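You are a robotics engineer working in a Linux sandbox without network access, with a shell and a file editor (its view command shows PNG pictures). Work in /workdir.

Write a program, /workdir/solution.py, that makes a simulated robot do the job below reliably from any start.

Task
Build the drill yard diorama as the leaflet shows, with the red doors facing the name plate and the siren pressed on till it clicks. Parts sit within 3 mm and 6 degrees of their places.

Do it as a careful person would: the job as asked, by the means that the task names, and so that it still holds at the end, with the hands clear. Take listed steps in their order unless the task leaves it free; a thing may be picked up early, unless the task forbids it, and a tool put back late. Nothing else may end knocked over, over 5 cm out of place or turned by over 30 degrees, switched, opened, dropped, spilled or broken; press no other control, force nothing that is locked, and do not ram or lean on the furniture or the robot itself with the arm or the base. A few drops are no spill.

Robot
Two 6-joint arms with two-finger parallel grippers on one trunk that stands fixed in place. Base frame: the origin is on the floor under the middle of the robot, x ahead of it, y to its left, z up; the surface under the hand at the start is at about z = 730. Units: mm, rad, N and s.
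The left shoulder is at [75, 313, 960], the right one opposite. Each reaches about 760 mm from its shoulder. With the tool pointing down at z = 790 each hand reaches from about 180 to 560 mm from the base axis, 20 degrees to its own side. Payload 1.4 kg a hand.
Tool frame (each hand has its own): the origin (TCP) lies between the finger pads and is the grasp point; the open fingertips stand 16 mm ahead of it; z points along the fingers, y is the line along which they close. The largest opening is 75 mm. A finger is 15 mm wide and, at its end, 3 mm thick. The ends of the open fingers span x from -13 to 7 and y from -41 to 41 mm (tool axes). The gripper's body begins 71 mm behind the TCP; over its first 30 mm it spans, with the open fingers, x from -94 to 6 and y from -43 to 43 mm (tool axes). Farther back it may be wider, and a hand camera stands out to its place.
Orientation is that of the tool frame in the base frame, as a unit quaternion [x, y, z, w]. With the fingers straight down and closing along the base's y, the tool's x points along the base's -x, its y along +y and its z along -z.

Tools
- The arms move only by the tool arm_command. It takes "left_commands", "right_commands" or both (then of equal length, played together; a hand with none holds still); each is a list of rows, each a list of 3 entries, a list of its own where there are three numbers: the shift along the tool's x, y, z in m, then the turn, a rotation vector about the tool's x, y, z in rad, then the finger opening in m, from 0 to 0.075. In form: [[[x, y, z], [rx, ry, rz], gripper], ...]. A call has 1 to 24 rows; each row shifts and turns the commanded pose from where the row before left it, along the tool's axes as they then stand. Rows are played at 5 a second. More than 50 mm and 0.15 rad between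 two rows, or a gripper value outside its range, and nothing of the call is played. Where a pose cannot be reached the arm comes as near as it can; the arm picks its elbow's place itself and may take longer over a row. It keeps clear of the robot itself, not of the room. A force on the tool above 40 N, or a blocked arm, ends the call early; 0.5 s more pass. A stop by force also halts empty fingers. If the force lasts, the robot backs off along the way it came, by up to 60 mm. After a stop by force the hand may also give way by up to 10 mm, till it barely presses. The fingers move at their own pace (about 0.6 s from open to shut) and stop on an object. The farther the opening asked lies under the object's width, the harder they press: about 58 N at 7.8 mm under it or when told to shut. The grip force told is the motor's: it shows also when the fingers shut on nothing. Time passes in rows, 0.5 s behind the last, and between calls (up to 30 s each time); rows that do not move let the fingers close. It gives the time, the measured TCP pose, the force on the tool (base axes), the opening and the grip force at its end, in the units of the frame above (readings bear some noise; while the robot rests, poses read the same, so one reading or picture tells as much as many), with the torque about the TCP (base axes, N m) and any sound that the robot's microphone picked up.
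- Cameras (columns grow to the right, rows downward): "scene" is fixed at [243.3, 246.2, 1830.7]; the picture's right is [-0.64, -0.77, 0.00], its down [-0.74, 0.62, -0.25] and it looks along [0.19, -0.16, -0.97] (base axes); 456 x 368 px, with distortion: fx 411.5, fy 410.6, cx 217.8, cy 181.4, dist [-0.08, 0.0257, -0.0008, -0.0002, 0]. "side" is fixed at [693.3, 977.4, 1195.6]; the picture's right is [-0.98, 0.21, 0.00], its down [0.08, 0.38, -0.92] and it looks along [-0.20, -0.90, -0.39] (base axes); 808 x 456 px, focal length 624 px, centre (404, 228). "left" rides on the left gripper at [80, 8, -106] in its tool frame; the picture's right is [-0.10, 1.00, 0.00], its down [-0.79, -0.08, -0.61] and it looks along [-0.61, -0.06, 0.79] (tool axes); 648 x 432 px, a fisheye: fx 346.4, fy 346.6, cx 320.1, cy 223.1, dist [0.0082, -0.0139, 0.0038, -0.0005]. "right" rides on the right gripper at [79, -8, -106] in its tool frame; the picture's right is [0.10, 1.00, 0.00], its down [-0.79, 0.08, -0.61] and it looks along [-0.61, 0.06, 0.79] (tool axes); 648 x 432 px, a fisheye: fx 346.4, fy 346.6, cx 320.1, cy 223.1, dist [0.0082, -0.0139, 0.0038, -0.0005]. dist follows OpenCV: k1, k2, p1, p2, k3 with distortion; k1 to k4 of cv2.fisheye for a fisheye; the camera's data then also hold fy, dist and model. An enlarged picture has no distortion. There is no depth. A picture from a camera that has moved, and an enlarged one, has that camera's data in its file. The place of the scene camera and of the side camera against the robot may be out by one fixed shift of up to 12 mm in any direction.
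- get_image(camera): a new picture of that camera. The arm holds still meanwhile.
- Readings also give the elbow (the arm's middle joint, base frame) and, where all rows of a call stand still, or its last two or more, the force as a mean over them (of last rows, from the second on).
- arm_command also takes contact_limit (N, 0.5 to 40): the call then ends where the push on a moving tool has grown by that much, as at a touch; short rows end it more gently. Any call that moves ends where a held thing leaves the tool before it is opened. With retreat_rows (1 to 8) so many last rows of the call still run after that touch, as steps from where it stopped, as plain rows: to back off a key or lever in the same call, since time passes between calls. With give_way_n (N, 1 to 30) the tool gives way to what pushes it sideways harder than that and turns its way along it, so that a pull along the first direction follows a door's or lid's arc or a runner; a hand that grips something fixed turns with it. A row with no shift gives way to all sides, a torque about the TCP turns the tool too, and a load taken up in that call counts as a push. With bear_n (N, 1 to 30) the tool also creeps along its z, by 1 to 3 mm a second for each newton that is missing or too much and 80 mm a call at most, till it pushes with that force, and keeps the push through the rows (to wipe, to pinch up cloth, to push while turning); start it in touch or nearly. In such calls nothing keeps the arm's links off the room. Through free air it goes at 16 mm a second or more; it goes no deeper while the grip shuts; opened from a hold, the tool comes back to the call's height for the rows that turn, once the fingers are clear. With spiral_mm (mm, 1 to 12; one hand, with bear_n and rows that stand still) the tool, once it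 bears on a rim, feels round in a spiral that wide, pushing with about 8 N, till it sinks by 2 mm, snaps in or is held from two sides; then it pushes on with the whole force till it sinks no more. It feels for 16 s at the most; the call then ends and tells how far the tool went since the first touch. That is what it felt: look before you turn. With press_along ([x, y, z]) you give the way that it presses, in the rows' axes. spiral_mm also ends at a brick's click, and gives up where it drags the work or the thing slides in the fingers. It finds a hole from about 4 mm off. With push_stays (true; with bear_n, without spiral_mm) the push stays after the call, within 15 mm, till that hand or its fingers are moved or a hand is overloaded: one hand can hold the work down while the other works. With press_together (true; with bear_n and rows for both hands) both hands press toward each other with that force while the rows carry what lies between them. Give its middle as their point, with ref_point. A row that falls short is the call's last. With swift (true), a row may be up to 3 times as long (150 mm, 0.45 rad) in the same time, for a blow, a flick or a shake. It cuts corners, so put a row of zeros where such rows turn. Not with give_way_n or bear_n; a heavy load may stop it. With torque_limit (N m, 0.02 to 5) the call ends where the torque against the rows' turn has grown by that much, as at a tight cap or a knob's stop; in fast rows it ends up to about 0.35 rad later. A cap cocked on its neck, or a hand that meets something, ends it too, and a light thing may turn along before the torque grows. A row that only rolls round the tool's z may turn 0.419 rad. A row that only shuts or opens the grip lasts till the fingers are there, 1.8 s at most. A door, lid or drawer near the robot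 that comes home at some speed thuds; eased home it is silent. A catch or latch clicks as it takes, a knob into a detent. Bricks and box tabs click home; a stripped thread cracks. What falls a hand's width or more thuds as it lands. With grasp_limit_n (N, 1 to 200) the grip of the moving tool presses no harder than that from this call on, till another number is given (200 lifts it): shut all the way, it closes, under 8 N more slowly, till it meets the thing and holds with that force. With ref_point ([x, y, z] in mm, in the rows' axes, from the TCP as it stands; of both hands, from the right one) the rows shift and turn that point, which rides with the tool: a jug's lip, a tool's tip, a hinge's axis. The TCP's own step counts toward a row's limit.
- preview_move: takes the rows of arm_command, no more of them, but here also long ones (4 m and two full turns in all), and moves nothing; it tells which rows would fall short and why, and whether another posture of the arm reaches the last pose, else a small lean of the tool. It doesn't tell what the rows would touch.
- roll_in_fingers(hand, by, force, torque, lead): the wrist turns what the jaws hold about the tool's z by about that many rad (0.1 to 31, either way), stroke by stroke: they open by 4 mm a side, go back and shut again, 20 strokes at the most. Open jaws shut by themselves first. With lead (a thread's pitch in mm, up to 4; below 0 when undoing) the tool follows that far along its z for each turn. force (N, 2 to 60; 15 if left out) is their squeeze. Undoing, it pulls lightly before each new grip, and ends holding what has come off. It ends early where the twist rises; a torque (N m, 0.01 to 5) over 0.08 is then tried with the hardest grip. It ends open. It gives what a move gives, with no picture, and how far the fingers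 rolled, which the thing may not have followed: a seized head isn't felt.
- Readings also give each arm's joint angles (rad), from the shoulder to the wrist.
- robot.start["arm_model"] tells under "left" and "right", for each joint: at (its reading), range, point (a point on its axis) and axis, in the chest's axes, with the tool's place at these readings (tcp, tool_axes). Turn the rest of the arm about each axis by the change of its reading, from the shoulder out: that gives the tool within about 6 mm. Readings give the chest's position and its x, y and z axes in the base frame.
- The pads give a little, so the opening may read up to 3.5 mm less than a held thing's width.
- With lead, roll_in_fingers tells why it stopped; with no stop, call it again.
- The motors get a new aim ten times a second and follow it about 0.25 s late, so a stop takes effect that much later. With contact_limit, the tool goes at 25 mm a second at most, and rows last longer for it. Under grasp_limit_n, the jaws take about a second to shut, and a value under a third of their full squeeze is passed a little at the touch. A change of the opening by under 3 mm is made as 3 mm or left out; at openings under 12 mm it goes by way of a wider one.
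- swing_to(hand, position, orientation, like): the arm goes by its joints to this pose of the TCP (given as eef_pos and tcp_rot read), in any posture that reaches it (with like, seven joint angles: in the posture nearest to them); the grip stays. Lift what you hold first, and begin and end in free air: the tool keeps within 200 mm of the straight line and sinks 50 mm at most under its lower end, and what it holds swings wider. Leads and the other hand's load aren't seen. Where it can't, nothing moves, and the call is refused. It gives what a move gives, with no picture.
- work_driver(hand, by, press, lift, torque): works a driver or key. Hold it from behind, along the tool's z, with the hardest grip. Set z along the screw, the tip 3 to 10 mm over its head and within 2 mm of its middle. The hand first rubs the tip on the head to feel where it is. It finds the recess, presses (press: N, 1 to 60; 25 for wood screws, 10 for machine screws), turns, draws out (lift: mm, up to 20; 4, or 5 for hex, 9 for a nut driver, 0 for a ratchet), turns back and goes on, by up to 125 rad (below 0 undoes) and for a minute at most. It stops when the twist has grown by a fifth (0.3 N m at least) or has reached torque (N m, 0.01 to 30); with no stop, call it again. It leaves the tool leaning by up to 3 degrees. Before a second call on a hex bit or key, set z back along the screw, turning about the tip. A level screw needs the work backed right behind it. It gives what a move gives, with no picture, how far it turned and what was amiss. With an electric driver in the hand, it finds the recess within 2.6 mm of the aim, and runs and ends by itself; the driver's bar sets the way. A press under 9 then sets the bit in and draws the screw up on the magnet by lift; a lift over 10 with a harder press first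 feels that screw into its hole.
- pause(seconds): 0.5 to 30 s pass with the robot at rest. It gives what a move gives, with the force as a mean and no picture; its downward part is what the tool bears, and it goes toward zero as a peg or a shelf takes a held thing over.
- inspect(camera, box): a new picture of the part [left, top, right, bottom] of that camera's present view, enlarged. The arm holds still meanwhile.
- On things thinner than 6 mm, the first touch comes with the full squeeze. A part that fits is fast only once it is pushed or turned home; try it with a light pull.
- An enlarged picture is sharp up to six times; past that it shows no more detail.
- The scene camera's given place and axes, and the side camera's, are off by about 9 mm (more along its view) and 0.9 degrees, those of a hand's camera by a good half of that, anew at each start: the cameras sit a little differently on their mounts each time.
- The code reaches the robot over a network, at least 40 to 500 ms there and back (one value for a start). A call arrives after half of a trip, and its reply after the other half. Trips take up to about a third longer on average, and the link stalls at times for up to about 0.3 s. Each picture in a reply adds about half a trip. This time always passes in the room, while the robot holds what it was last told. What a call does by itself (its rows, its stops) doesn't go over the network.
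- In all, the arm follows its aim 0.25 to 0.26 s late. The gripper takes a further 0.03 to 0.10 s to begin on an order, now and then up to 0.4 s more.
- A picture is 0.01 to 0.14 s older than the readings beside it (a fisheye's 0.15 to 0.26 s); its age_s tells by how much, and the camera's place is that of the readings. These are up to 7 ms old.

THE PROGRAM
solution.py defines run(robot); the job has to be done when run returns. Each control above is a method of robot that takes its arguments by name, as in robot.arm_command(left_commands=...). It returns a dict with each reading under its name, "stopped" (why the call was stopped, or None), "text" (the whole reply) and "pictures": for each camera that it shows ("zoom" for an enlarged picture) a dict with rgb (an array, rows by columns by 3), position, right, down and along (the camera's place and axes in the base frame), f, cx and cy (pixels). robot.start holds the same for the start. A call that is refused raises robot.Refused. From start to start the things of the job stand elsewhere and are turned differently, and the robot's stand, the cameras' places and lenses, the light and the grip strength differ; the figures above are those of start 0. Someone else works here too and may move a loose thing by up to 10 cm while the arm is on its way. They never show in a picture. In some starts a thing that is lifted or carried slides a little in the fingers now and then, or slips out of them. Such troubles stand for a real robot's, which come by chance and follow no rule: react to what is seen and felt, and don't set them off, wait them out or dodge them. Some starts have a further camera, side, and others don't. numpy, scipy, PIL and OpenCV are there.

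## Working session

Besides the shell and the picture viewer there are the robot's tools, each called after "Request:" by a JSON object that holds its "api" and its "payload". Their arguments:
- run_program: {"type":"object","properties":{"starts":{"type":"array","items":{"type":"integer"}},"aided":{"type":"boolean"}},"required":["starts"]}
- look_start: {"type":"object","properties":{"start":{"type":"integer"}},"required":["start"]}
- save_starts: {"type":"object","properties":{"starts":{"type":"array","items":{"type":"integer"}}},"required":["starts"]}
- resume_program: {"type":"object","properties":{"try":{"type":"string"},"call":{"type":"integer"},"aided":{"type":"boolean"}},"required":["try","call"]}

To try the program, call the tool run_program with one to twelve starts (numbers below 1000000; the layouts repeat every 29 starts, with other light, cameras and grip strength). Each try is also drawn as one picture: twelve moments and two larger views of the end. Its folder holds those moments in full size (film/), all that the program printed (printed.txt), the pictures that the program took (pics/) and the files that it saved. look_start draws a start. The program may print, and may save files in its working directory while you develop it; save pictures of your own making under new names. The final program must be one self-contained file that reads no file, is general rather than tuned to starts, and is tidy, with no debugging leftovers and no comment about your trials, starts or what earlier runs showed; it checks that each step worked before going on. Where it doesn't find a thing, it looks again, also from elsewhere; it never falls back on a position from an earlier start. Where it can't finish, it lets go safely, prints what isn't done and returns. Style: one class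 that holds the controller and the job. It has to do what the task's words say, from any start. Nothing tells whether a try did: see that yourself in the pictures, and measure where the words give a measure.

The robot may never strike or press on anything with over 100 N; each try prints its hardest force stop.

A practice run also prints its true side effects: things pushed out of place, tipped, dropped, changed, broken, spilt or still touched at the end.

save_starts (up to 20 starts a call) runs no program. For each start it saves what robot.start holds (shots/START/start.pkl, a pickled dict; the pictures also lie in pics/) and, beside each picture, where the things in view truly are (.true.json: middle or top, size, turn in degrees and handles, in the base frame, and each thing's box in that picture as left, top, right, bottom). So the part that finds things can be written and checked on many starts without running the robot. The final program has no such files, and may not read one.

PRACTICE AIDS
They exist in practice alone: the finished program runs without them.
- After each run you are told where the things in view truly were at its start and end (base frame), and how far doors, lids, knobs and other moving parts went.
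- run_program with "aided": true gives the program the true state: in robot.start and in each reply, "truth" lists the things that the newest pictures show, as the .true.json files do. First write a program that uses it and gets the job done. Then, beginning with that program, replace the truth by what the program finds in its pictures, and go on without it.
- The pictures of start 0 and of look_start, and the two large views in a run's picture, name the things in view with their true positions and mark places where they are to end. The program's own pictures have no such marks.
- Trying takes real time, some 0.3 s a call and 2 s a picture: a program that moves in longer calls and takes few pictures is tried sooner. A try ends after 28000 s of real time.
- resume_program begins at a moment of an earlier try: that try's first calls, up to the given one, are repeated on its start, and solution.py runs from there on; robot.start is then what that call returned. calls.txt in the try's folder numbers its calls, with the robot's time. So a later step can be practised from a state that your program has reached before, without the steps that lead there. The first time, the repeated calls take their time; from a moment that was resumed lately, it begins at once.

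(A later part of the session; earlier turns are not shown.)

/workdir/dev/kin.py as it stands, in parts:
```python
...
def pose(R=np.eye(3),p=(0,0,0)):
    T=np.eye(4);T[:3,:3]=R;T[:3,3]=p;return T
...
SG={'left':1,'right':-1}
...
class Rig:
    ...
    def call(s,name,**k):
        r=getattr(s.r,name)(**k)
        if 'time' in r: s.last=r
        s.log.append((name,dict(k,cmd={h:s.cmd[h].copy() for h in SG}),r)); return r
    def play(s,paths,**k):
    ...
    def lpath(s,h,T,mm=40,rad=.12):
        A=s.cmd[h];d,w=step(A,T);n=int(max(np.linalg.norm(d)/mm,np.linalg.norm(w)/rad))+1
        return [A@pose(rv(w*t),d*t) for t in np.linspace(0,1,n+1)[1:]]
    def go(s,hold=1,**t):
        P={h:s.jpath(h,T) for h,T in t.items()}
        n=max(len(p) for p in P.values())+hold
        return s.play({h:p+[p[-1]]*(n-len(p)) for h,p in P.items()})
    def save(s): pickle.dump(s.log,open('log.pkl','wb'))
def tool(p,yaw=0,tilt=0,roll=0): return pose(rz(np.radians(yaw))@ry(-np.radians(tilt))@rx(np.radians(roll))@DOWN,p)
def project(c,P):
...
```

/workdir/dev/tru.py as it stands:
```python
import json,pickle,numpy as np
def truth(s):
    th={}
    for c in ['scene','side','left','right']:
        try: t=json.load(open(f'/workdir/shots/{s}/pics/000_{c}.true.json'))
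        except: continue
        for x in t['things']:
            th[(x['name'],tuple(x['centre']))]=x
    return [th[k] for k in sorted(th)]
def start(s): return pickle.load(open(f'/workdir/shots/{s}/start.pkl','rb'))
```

View /tmp/a.png

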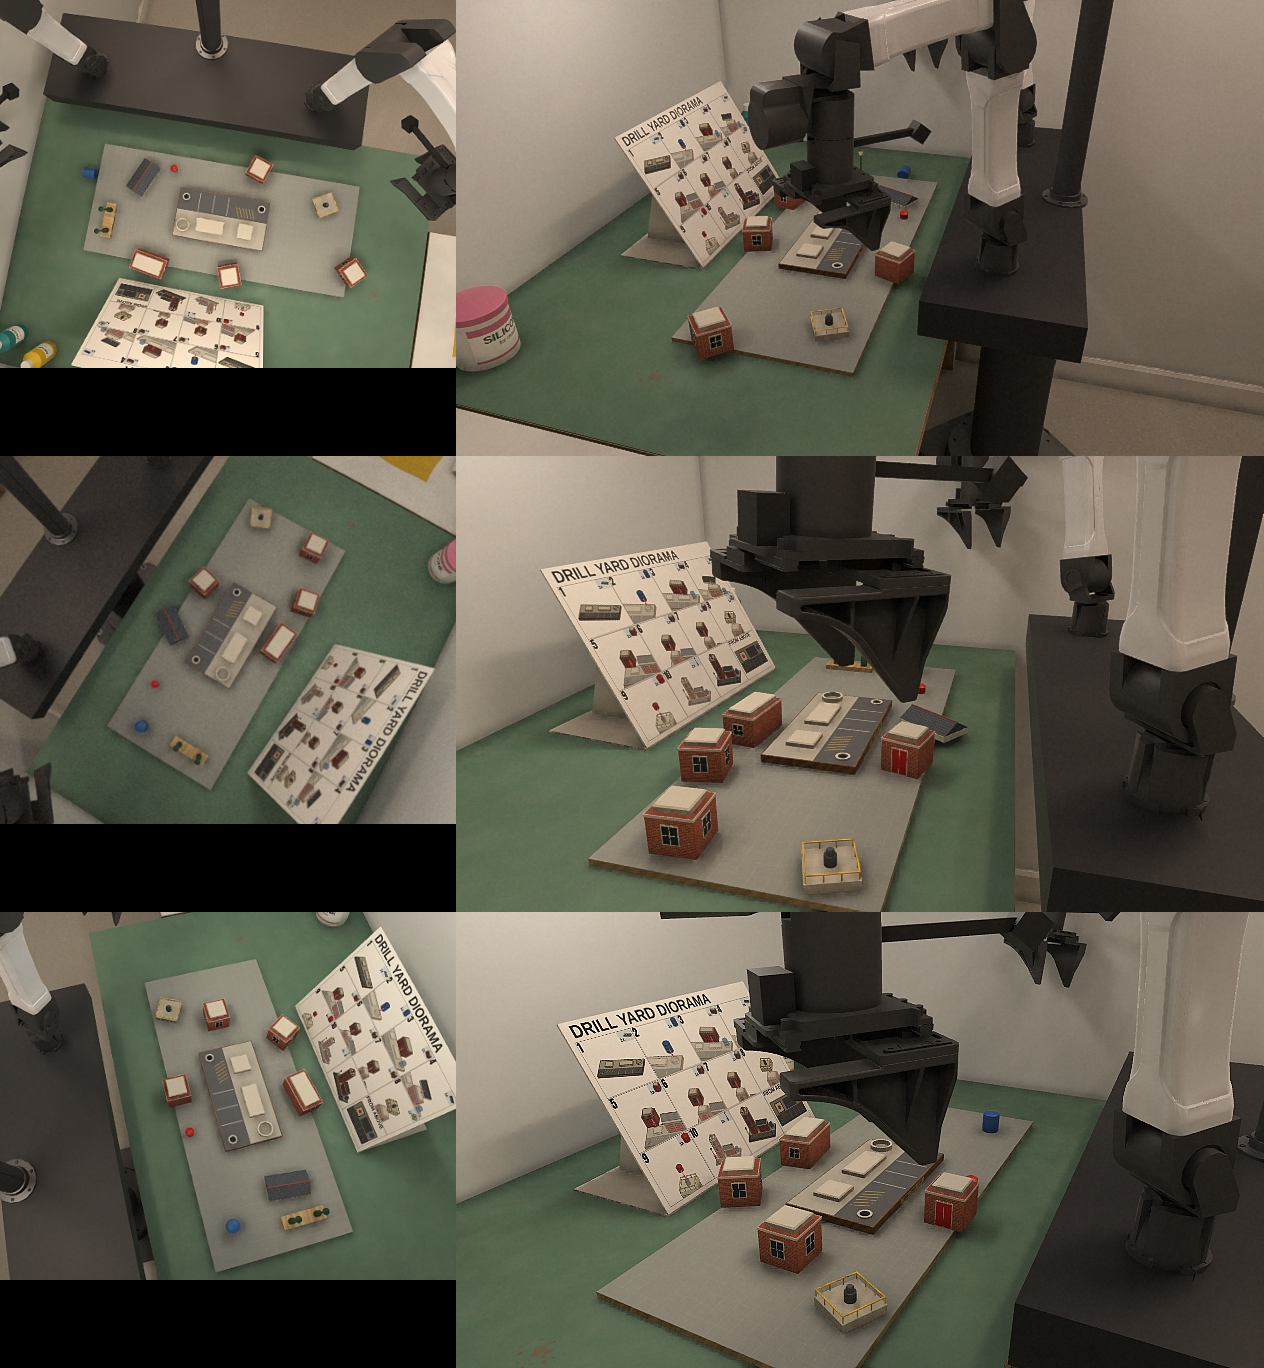

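View /tmp/g14.png

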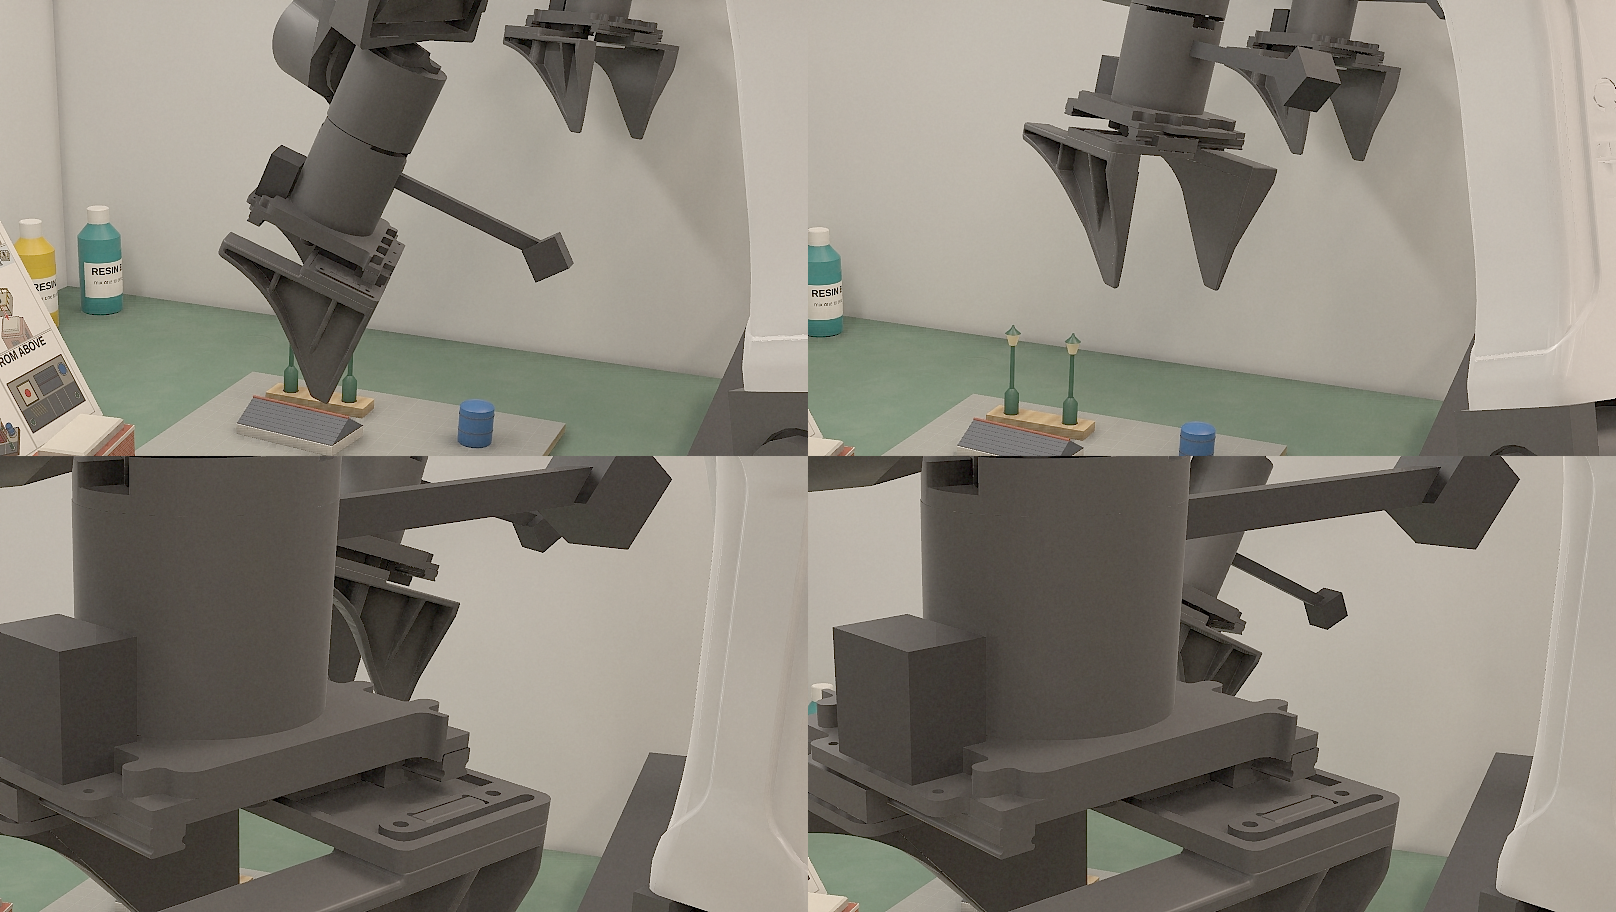

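```bash
cd /workdir/dev; python3 - <<'E'
from kin import *
from PIL import Image
import cv2
L=pickle.load(open(f'../runs/005_start14/log.pkl','rb'))
B=np.array([x for x in L[0][2]['truth'] if x['name']=='diorama base'][0]['centre'])
z=[r['pictures']['zoom'] for n,k,r in L if n=='inspect'][0]
u,v=np.meshgrid(np.arange(-170,170,.25),np.arange(110,-110,-.25))
P=np.stack([B[0]+v,B[1]-u,0*u+753],-1)
m=project(z,P).astype('f4')
im=cv2.remap(z['rgb'],m[...,0],m[...,1],cv2.INTER_CUBIC)
Image.fromarray(im).save('/tmp/a.png')
ims=[r['pictures'][k['camera']]['rgb'] for n,k,r in L if n=='get_image' and k['camera'] in SG]
W=Image.new('RGB',(648*3,432*2))
for i,m in enumerate([ims[j] for j in (0,3,6,9,12,16)]): W.paste(Image.fromarray(m),((i%3)*648,(i//3)*432))
W.save('/tmp/b.png')
E
```

```text
(no output)
```

View /tmp/a.png

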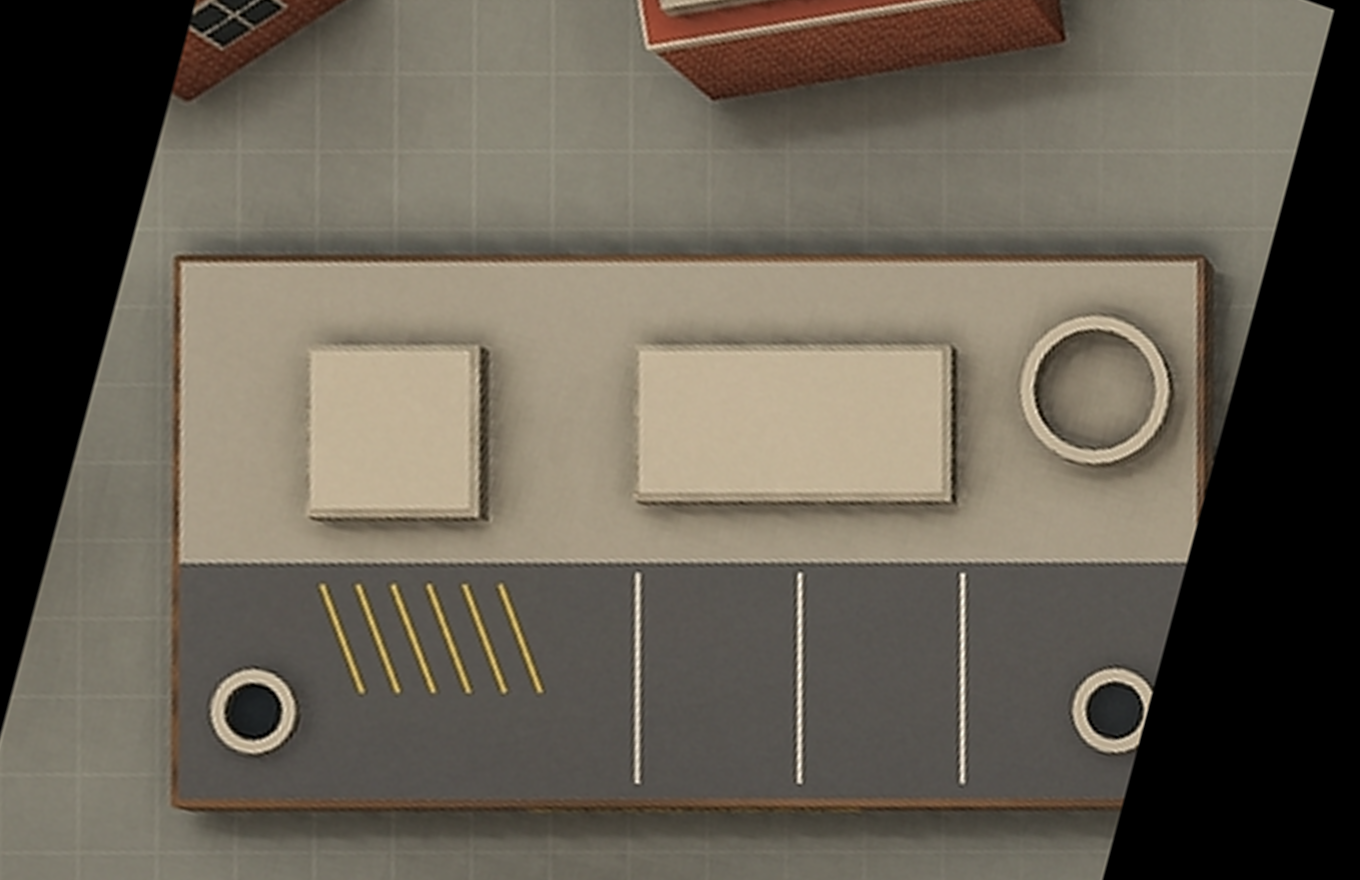

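View /tmp/b.png

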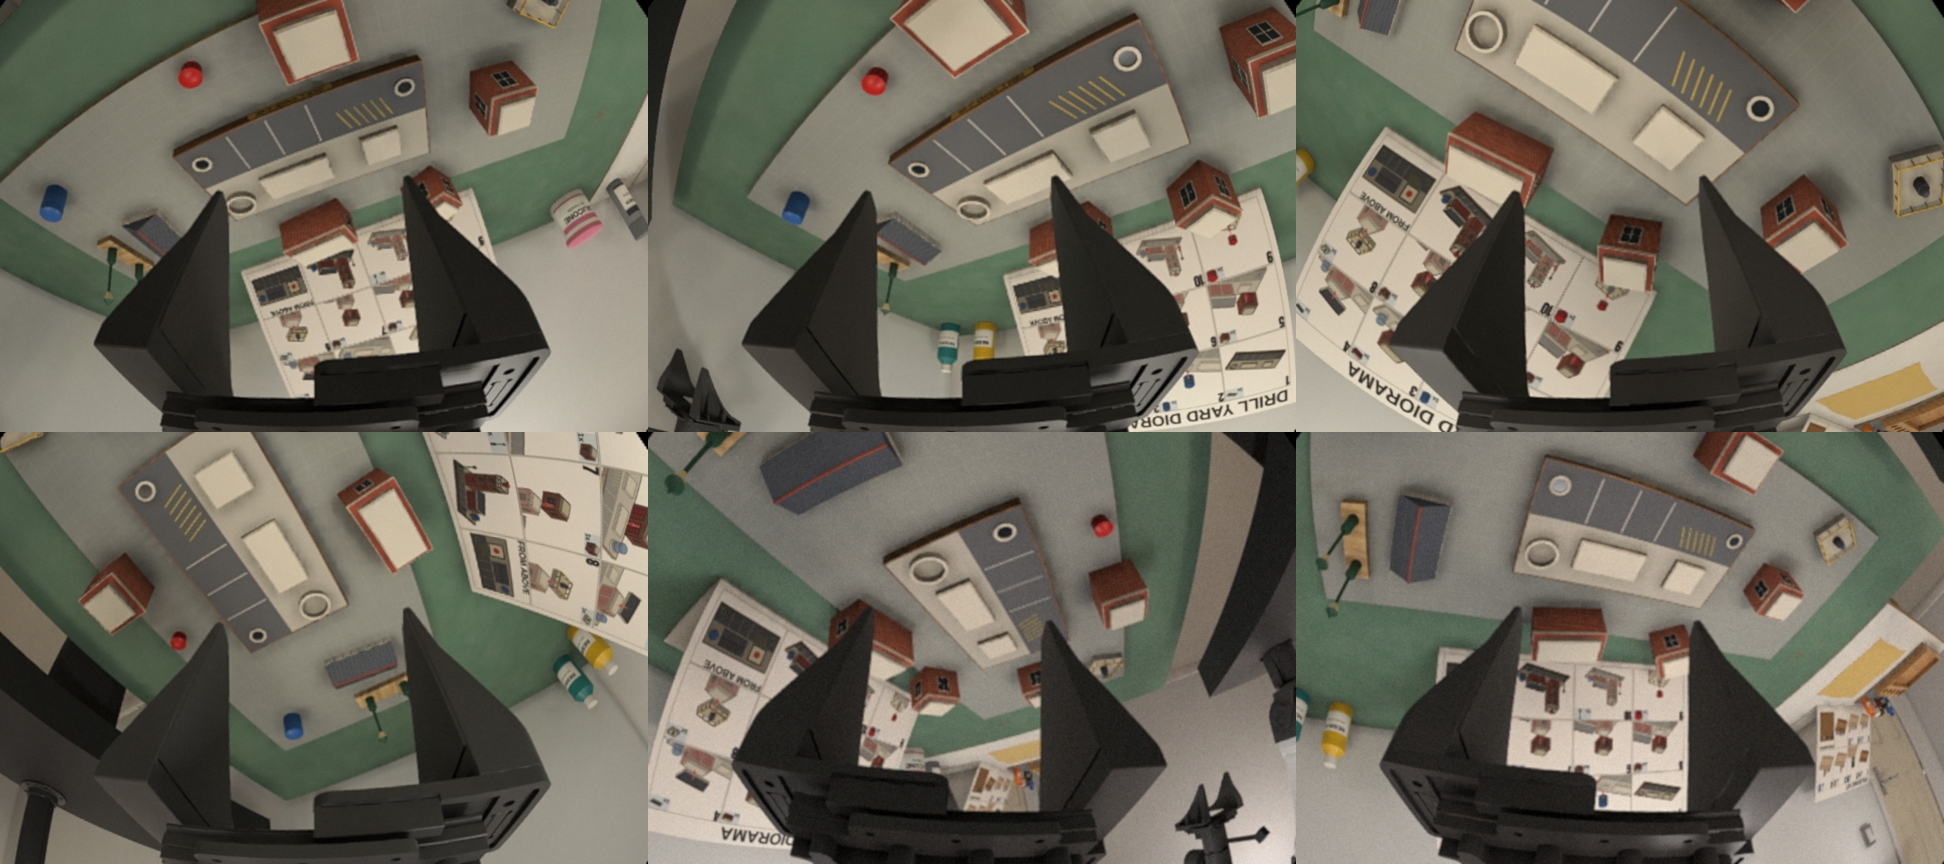

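```bash
cd /workdir
cat > solution.py <<'E'
import sys; sys.path.insert(0,'/workdir/dev')
from kin import *
import time
def run(robot):
    t0=time.time()
    g=Rig(robot)
    tr=robot.start['truth']
    B=np.array([x for x in tr if x['name']=='diorama base'][0]['centre'])
    park={'left':tool((240,480,1020),40),'right':tool((300,-290,1030),5)}
    sd=g.last['pictures']['side']; sc=g.last['pictures']['scene']
    def zoom(cam,c,P,half):
        u=project(c,np.array(P,float)); h,w=c['rgb'].shape[:2]
        b=[max(0,u[0]-half),max(0,u[1]-half*h/w),min(w,u[0]+half),min(h,u[1]+half*h/w)]
        if b[2]-b[0]>10 and b[3]-b[1]>10: return g.call('inspect',camera=cam,box=[int(x) for x in b])
    g.go(**park)
    def line(h,T,hold=1,**k):
        p=g.lpath(h,T); return g.play({h:p+[T]*hold},**k)
    def grip(h,w,**k):
        g.grip[h]=w; return g.play({h:[g.cmd[h]]},**k)
    first=abs(robot.start['left_eef_pos'][0]-292.8)<1
    todo=[('tower ground storey','left',8),('tower roof deck','left',6),('model siren','left',12),('tower window storey','left',8)] if first else [('model water butt','right',8),('pump house roof','right',4),('model lantern post','right',10),('model pump house','right',8)]
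    for name,h,dz in todo:
        t=sorted([x for x in tr if x['name']==name],key=lambda x:x['centre'][0])[0]
        c=np.array(t['centre']); az=np.degrees(np.arctan2(c[1]-300*SG[h],c[0]-60))
        per=180 if 'pump' in name else 90
        yaw=(t['yaw']-az+per/2)%per-per/2+az
        if name in('model siren','model water butt'): yaw=az
        if name=='model lantern post': yaw=80
        T=tool(c+[0,0,dz],yaw)
        H=T@pose(p=(0,0,-70))
        g.go(**{h:T@pose(p=(0,0,-140))},hold=0); line(h,H,2)
        p=g.call('get_image',camera=h)['pictures'][h]; zoom(h,p,c,130)
        line(h,T@pose(p=(0,0,-15)),0,contact_limit=12);r=line(h,T,contact_limit=12)
        r=grip(h,0,grasp_limit_n=20); print(name,r[h+'_grip_width'],r[h+'_grip_force'])
        line(h,T@pose(p=(0,0,-30)),2)
        p=g.call('get_image',camera=h)['pictures'][h]; r=g.call('inspect',camera=h,box=[140,60,500,340])
        up=T@pose(p=(0,0,-150)); line(h,up,0)
        S=tool((380,330,1000),0,0,70) if h=='left' else tool((380,-20,1000),0,0,70)
        if h=='right': S=tool((400,0,1020),0,20,80)
        g.go(**{h:S},hold=2); zoom('side',sd,S[:3,3],75)
        g.go(**{h:up},hold=0); line(h,T@pose(p=(0,0,-15)),0); line(h,T,contact_limit=8); grip(h,75); line(h,up,0)
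    # base close-ups
    h='left' if first else 'right'
    for i,(p,yaw) in enumerate([((0,72,100),-20),((0,-20,100),-70),((-40,110,90),-40)] if first else [((0,-100,100),20),((-20,-30,100),70),((-90,0,90),30)]):
        T=tool(B+p,yaw,10); g.go(**{h:T},hold=2); g.call('get_image',camera=h); g.call('inspect',camera=h,box=[160,20,480,300])
    g.go(**{h:park[h]},hold=0)
    for w in (50,25,0):
        g.grip['left']=g.grip['right']=w; g.play({k:[g.cmd[k]]*3 for k in SG})
        for k in SG: g.call('get_image',camera=k)
    g.save(); print('real',time.time()-t0,'sim',g.last['time'])
E
```

```text
(no output)
```

Request:
{"api": "run_program", "payload": {"starts": [14,2], "aided": true}}

```text
start 14: the program ran to its end; ended at 119 s after 92 calls; force stops 0; side effects: none; picture: runs/006_start14/film.png
truly, at the start (base frame, mm): tower ground storey middle [318.0, 142.0, 768.0], turned 179.0 degrees; tower window storey middle [462.0, 320.0, 768.0], turned -90.0 degrees; tower window storey middle [613.0, 228.0, 768.0], turned -57.0 degrees; tower roof deck middle [348.0, 374.0, 754.0], turned -117.0 degrees; model pump house middle [608.0, 61.0, 767.0], turned 99.0 degrees; pump house roof middle [508.0, -139.0, 752.0], turned 174.0 degrees; model water butt middle [363.0, -193.0, 758.0], turned 114.0 degrees; model lantern post middle [492.0, -217.0, 787.0], turned -90.0 degrees; model lantern post middle [552.0, -217.0, 787.0], turned -90.0 degrees; model siren middle [323.0, 39.0, 748.0], turned -96.0 degrees; diorama base middle [462.0, 103.0, 750.0], turned -90.0 degrees; diorama project board middle [462.0, 103.0, 739.0], turned -90.0 degrees
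truly, at the end (base frame, mm): tower ground storey middle [319.0, 143.0, 768.0], turned 179.0 degrees; tower window storey middle [464.0, 323.0, 768.0], turned -89.0 degrees; tower window storey middle [613.0, 228.0, 768.0], turned -57.0 degrees; tower roof deck middle [351.0, 376.0, 754.0], turned -116.0 degrees; model pump house middle [608.0, 61.0, 767.0], turned 99.0 degrees; pump house roof middle [508.0, -139.0, 752.0], turned 174.0 degrees; model water butt middle [363.0, -193.0, 758.0], turned 114.0 degrees; model lantern post middle [492.0, -217.0, 787.0], turned -90.0 degrees; model lantern post middle [552.0, -217.0, 787.0], turned -90.0 degrees; model siren middle [325.0, 41.0, 748.0], turned -93.0 degrees
tower ground storey 55.8 17.2
no ik left [ 380.  330. 1000.]
tower roof deck 57.1 17.5
no ik left [ 380.  330. 1000.]
stopped stopped in row 1 (left hand): the held thing left the tool; the commanded pose is now the measured one
model siren 0.0 3.5
no ik left [ 380.  330. 1000.]
tower window storey 55.8 17.6
no ik left [ 380.  330. 1000.]
real 414.61169266700745 sim 118.5

start 2: the program ran to its end; ended at 131 s after 92 calls; force stops 0; side effects: none; picture: runs/006_start2/film.png
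truly, at the start (base frame, mm): tower ground storey middle [308.0, 311.0, 768.0], turned 69.0 degrees; tower window storey middle [590.0, 145.0, 765.0], turned -38.0 degrees; tower window storey middle [480.0, 456.0, 768.0], turned -14.0 degrees; tower roof deck middle [371.0, 424.0, 754.0], turned -84.0 degrees; model pump house middle [537.0, -135.0, 767.0], turned -95.0 degrees; pump house roof middle [417.0, -112.0, 752.0], turned -90.0 degrees; model water butt middle [290.0, -238.0, 758.0], turned 36.0 degrees; model lantern post middle [442.0, -217.0, 787.0], turned -90.0 degrees; model lantern post middle [502.0, -217.0, 787.0], turned -90.0 degrees; model siren middle [286.0, -8.0, 748.0], turned -131.0 degrees; diorama base middle [412.0, 103.0, 750.0], turned -90.0 degrees; diorama project board middle [412.0, 103.0, 739.0], turned -90.0 degrees
truly, at the end (base frame, mm): tower ground storey middle [308.0, 311.0, 768.0], turned 69.0 degrees; tower window storey middle [590.0, 145.0, 765.0], turned -38.0 degrees; tower window storey middle [480.0, 456.0, 768.0], turned -14.0 degrees; tower roof deck middle [371.0, 424.0, 754.0], turned -84.0 degrees; model pump house middle [531.0, -138.0, 767.0], turned -94.0 degrees; pump house roof middle [418.0, -114.0, 752.0], turned -89.0 degrees; model water butt middle [288.0, -240.0, 758.0], turned 32.0 degrees; model lantern post middle [440.0, -281.0, 743.0], turned -41.0 degrees; model lantern post middle [502.0, -217.0, 787.0], turned -90.0 degrees; model siren middle [286.0, -8.0, 748.0], turned -131.0 degrees; diorama leaflet middle [746.0, 32.0, 863.0], turned -95.0 degrees; diorama base middle [412.0, 103.0, 750.0], turned -90.0 degrees; diorama project board middle [412.0, 103.0, 739.0], turned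 -90.0 degrees; teal resin bottle middle [847.0, -422.0, 792.0], turned -118.0 degrees
model water butt 28.9 15.7
pump house roof 3.4 3.6
model lantern post 11.0 27.3
stopped stopped in row 2 (right hand): the force on the tool changed by as much as was asked; the commanded pose now lies on the row's line, as far along as the tool got
no ik right [ 537. -135.  915.]
model pump house 52.1 15.8
no ik right [ 400.    0. 1020.]
no ik right [ 537. -135.  925.]
no ik right [412.   3. 850.]
no ik right [392.  73. 850.]
no ik right [322. 103. 840.]
no ik right [ 300. -290. 1030.]
real 480.37597823143005 sim 130.6
```

```bash
cd /workdir/dev; cat > mont.py <<'E'
from PIL import Image, ImageDraw
import numpy as np
def mont(ims,path,cols=3,w=640,gamma=1,labels=None):
    ims=[Image.fromarray((255*(m/255.)**gamma).astype('u1')) for m in ims]
    ims=[m.resize((w,int(m.height*w/m.width)),Image.LANCZOS) for m in ims]
    h=max(m.height for m in ims)
    W=Image.new('RGB',(w*cols,h*((len(ims)+cols-1)//cols)))
    for i,m in enumerate(ims):
        if labels: ImageDraw.Draw(m).text((3,3),str(labels[i]),fill=(255,255,0))
        W.paste(m,((i%cols)*w,(i//cols)*h))
    W.save(path)
E
python3 - <<'E'
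from kin import *; from mont import *
for s in (14,2):
    L=pickle.load(open(f'../runs/006_start{s}/log.pkl','rb'))
    z=[(i,r['pictures']['zoom']['rgb']) for i,(n,k,r) in enumerate(L) if n=='inspect']
    print([(i,m.shape) for i,m in z])
    mont([m for i,m in z if m.shape[1]<700][:9],f'/tmp/z{s}.png',labels=[i for i,m in z if m.shape[1]<700],w=600)
    if s==2: mont([m for i,m in z if m.shape[1]>700],f'/tmp/s{s}.png',cols=2,w=600)
E
```

```text
[(5, (648, 648, 3)), (11, (648, 648, 3)), (14, (456, 808, 3)), (23, (648, 648, 3)), (29, (648, 648, 3)), (32, (456, 808, 3)), (41, (648, 648, 3)), (47, (648, 648, 3)), (50, (456, 808, 3)), (59, (648, 648, 3)), (65, (648, 648, 3)), (68, (456, 808, 3)), (76, (648, 648, 3)), (79, (648, 648, 3)), (82, (648, 648, 3))]
[(5, (648, 648, 3)), (11, (648, 648, 3)), (14, (456, 808, 3)), (23, (648, 648, 3)), (29, (648, 648, 3)), (32, (456, 808, 3)), (41, (648, 648, 3)), (47, (648, 648, 3)), (50, (456, 808, 3)), (59, (648, 648, 3)), (65, (648, 648, 3)), (68, (456, 808, 3)), (76, (648, 648, 3)), (79, (648, 648, 3)), (82, (648, 648, 3))]
```

View /tmp/z14.png

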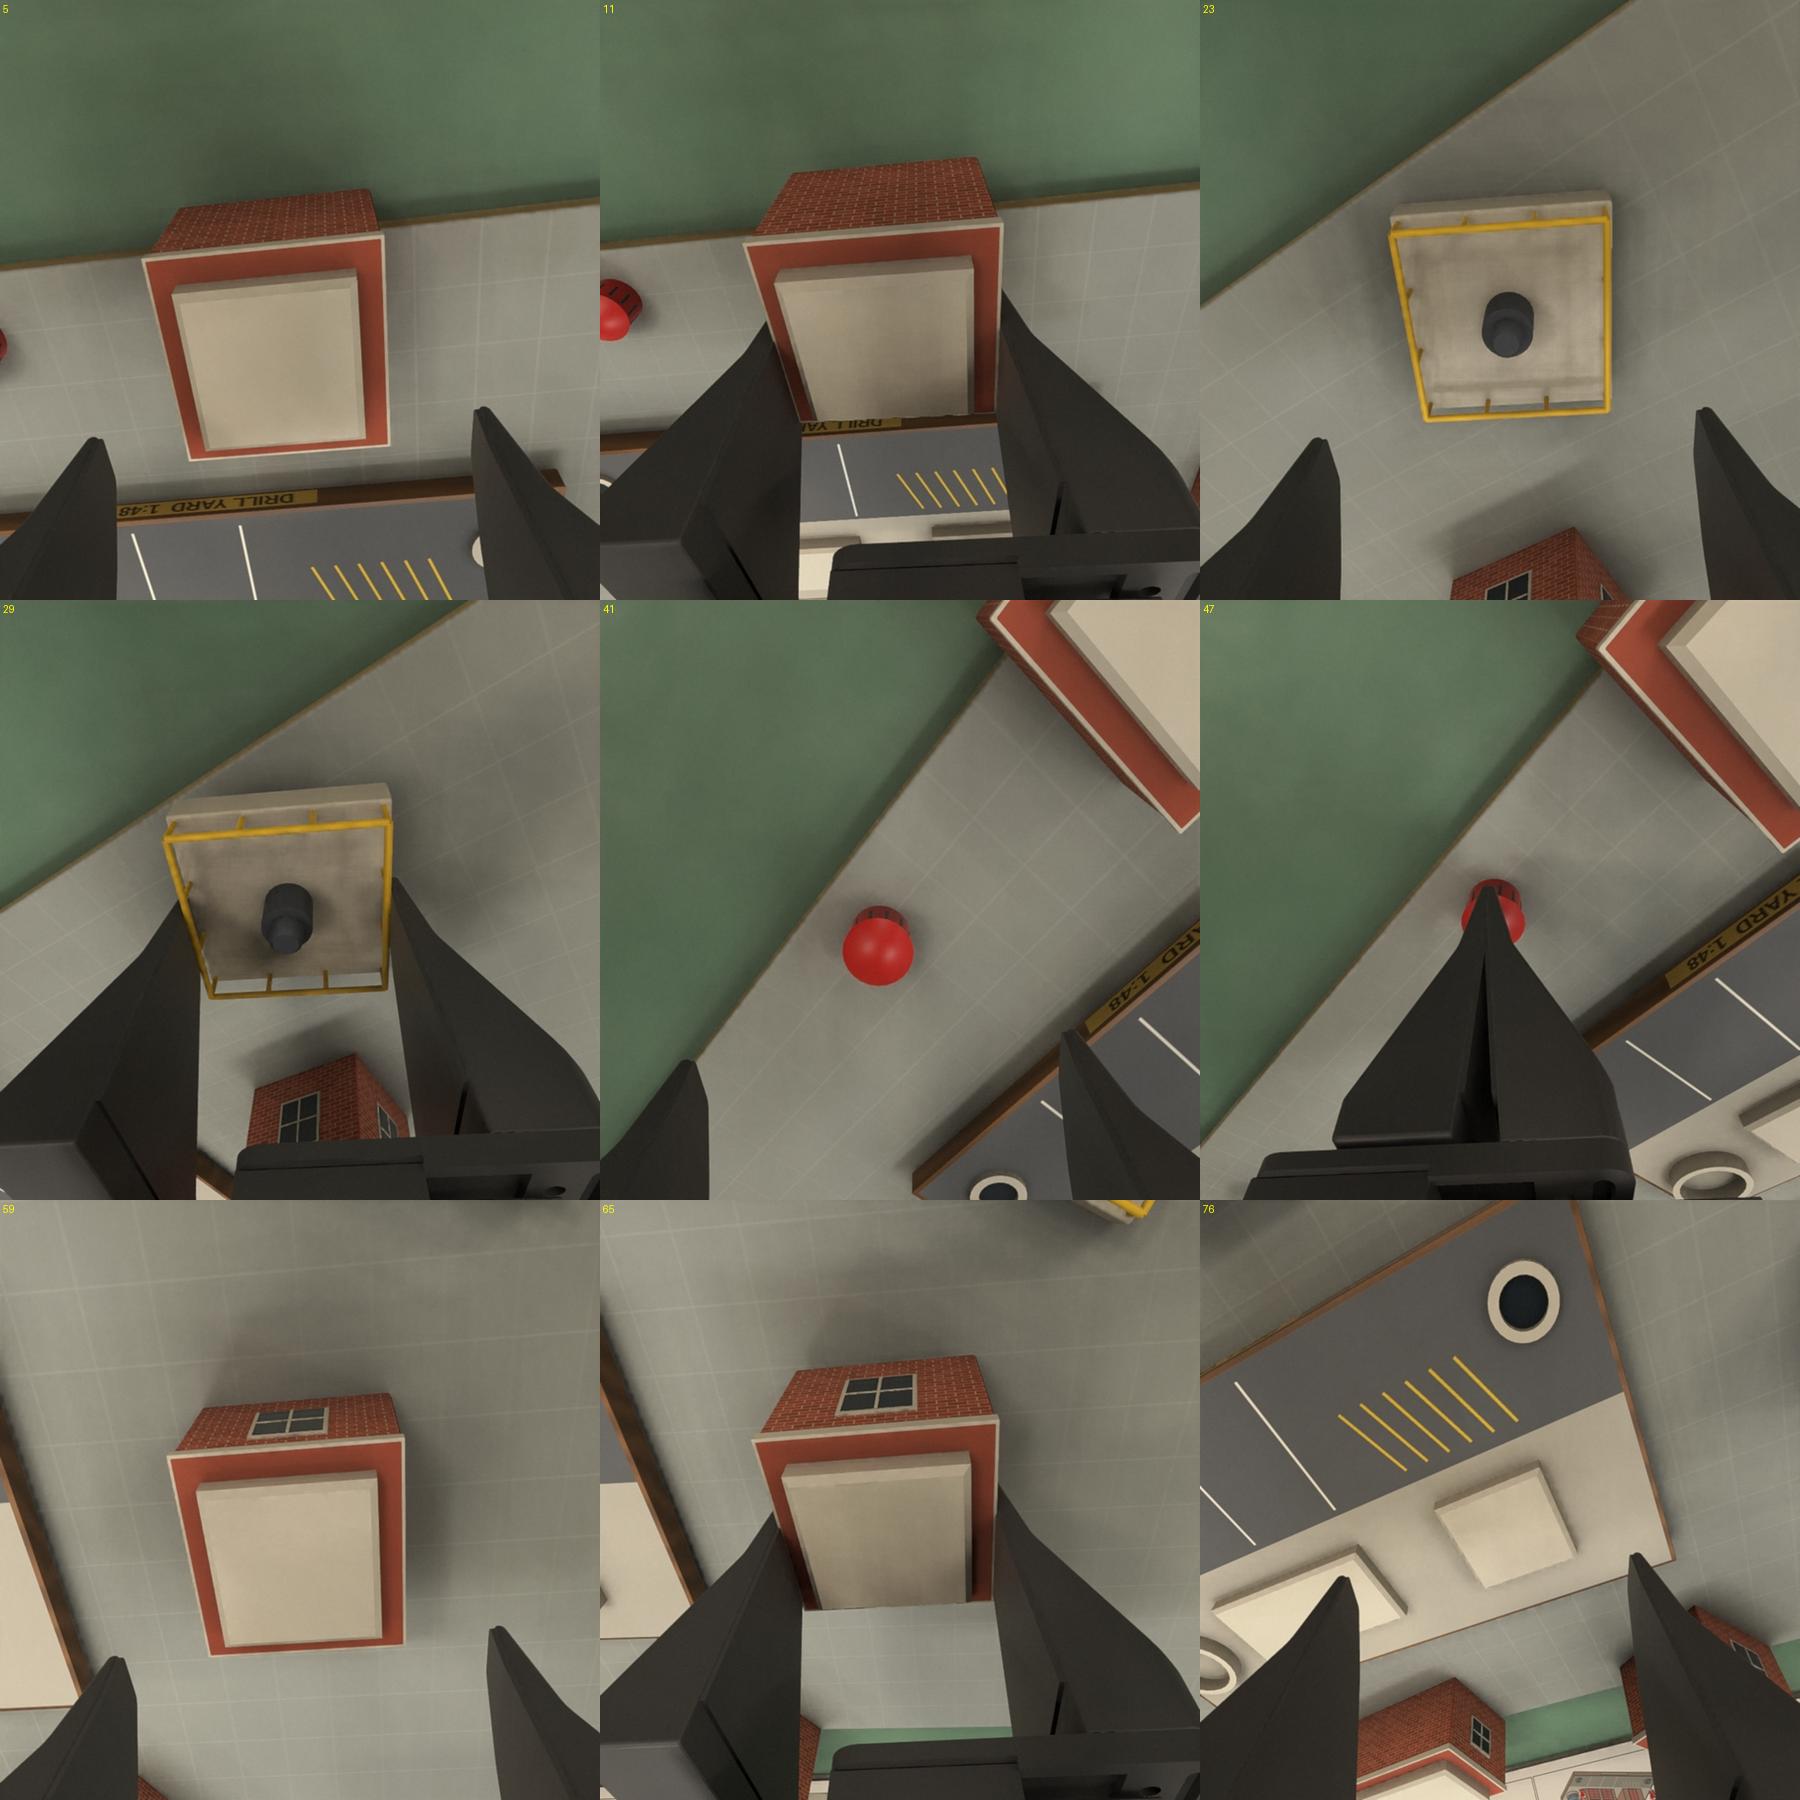

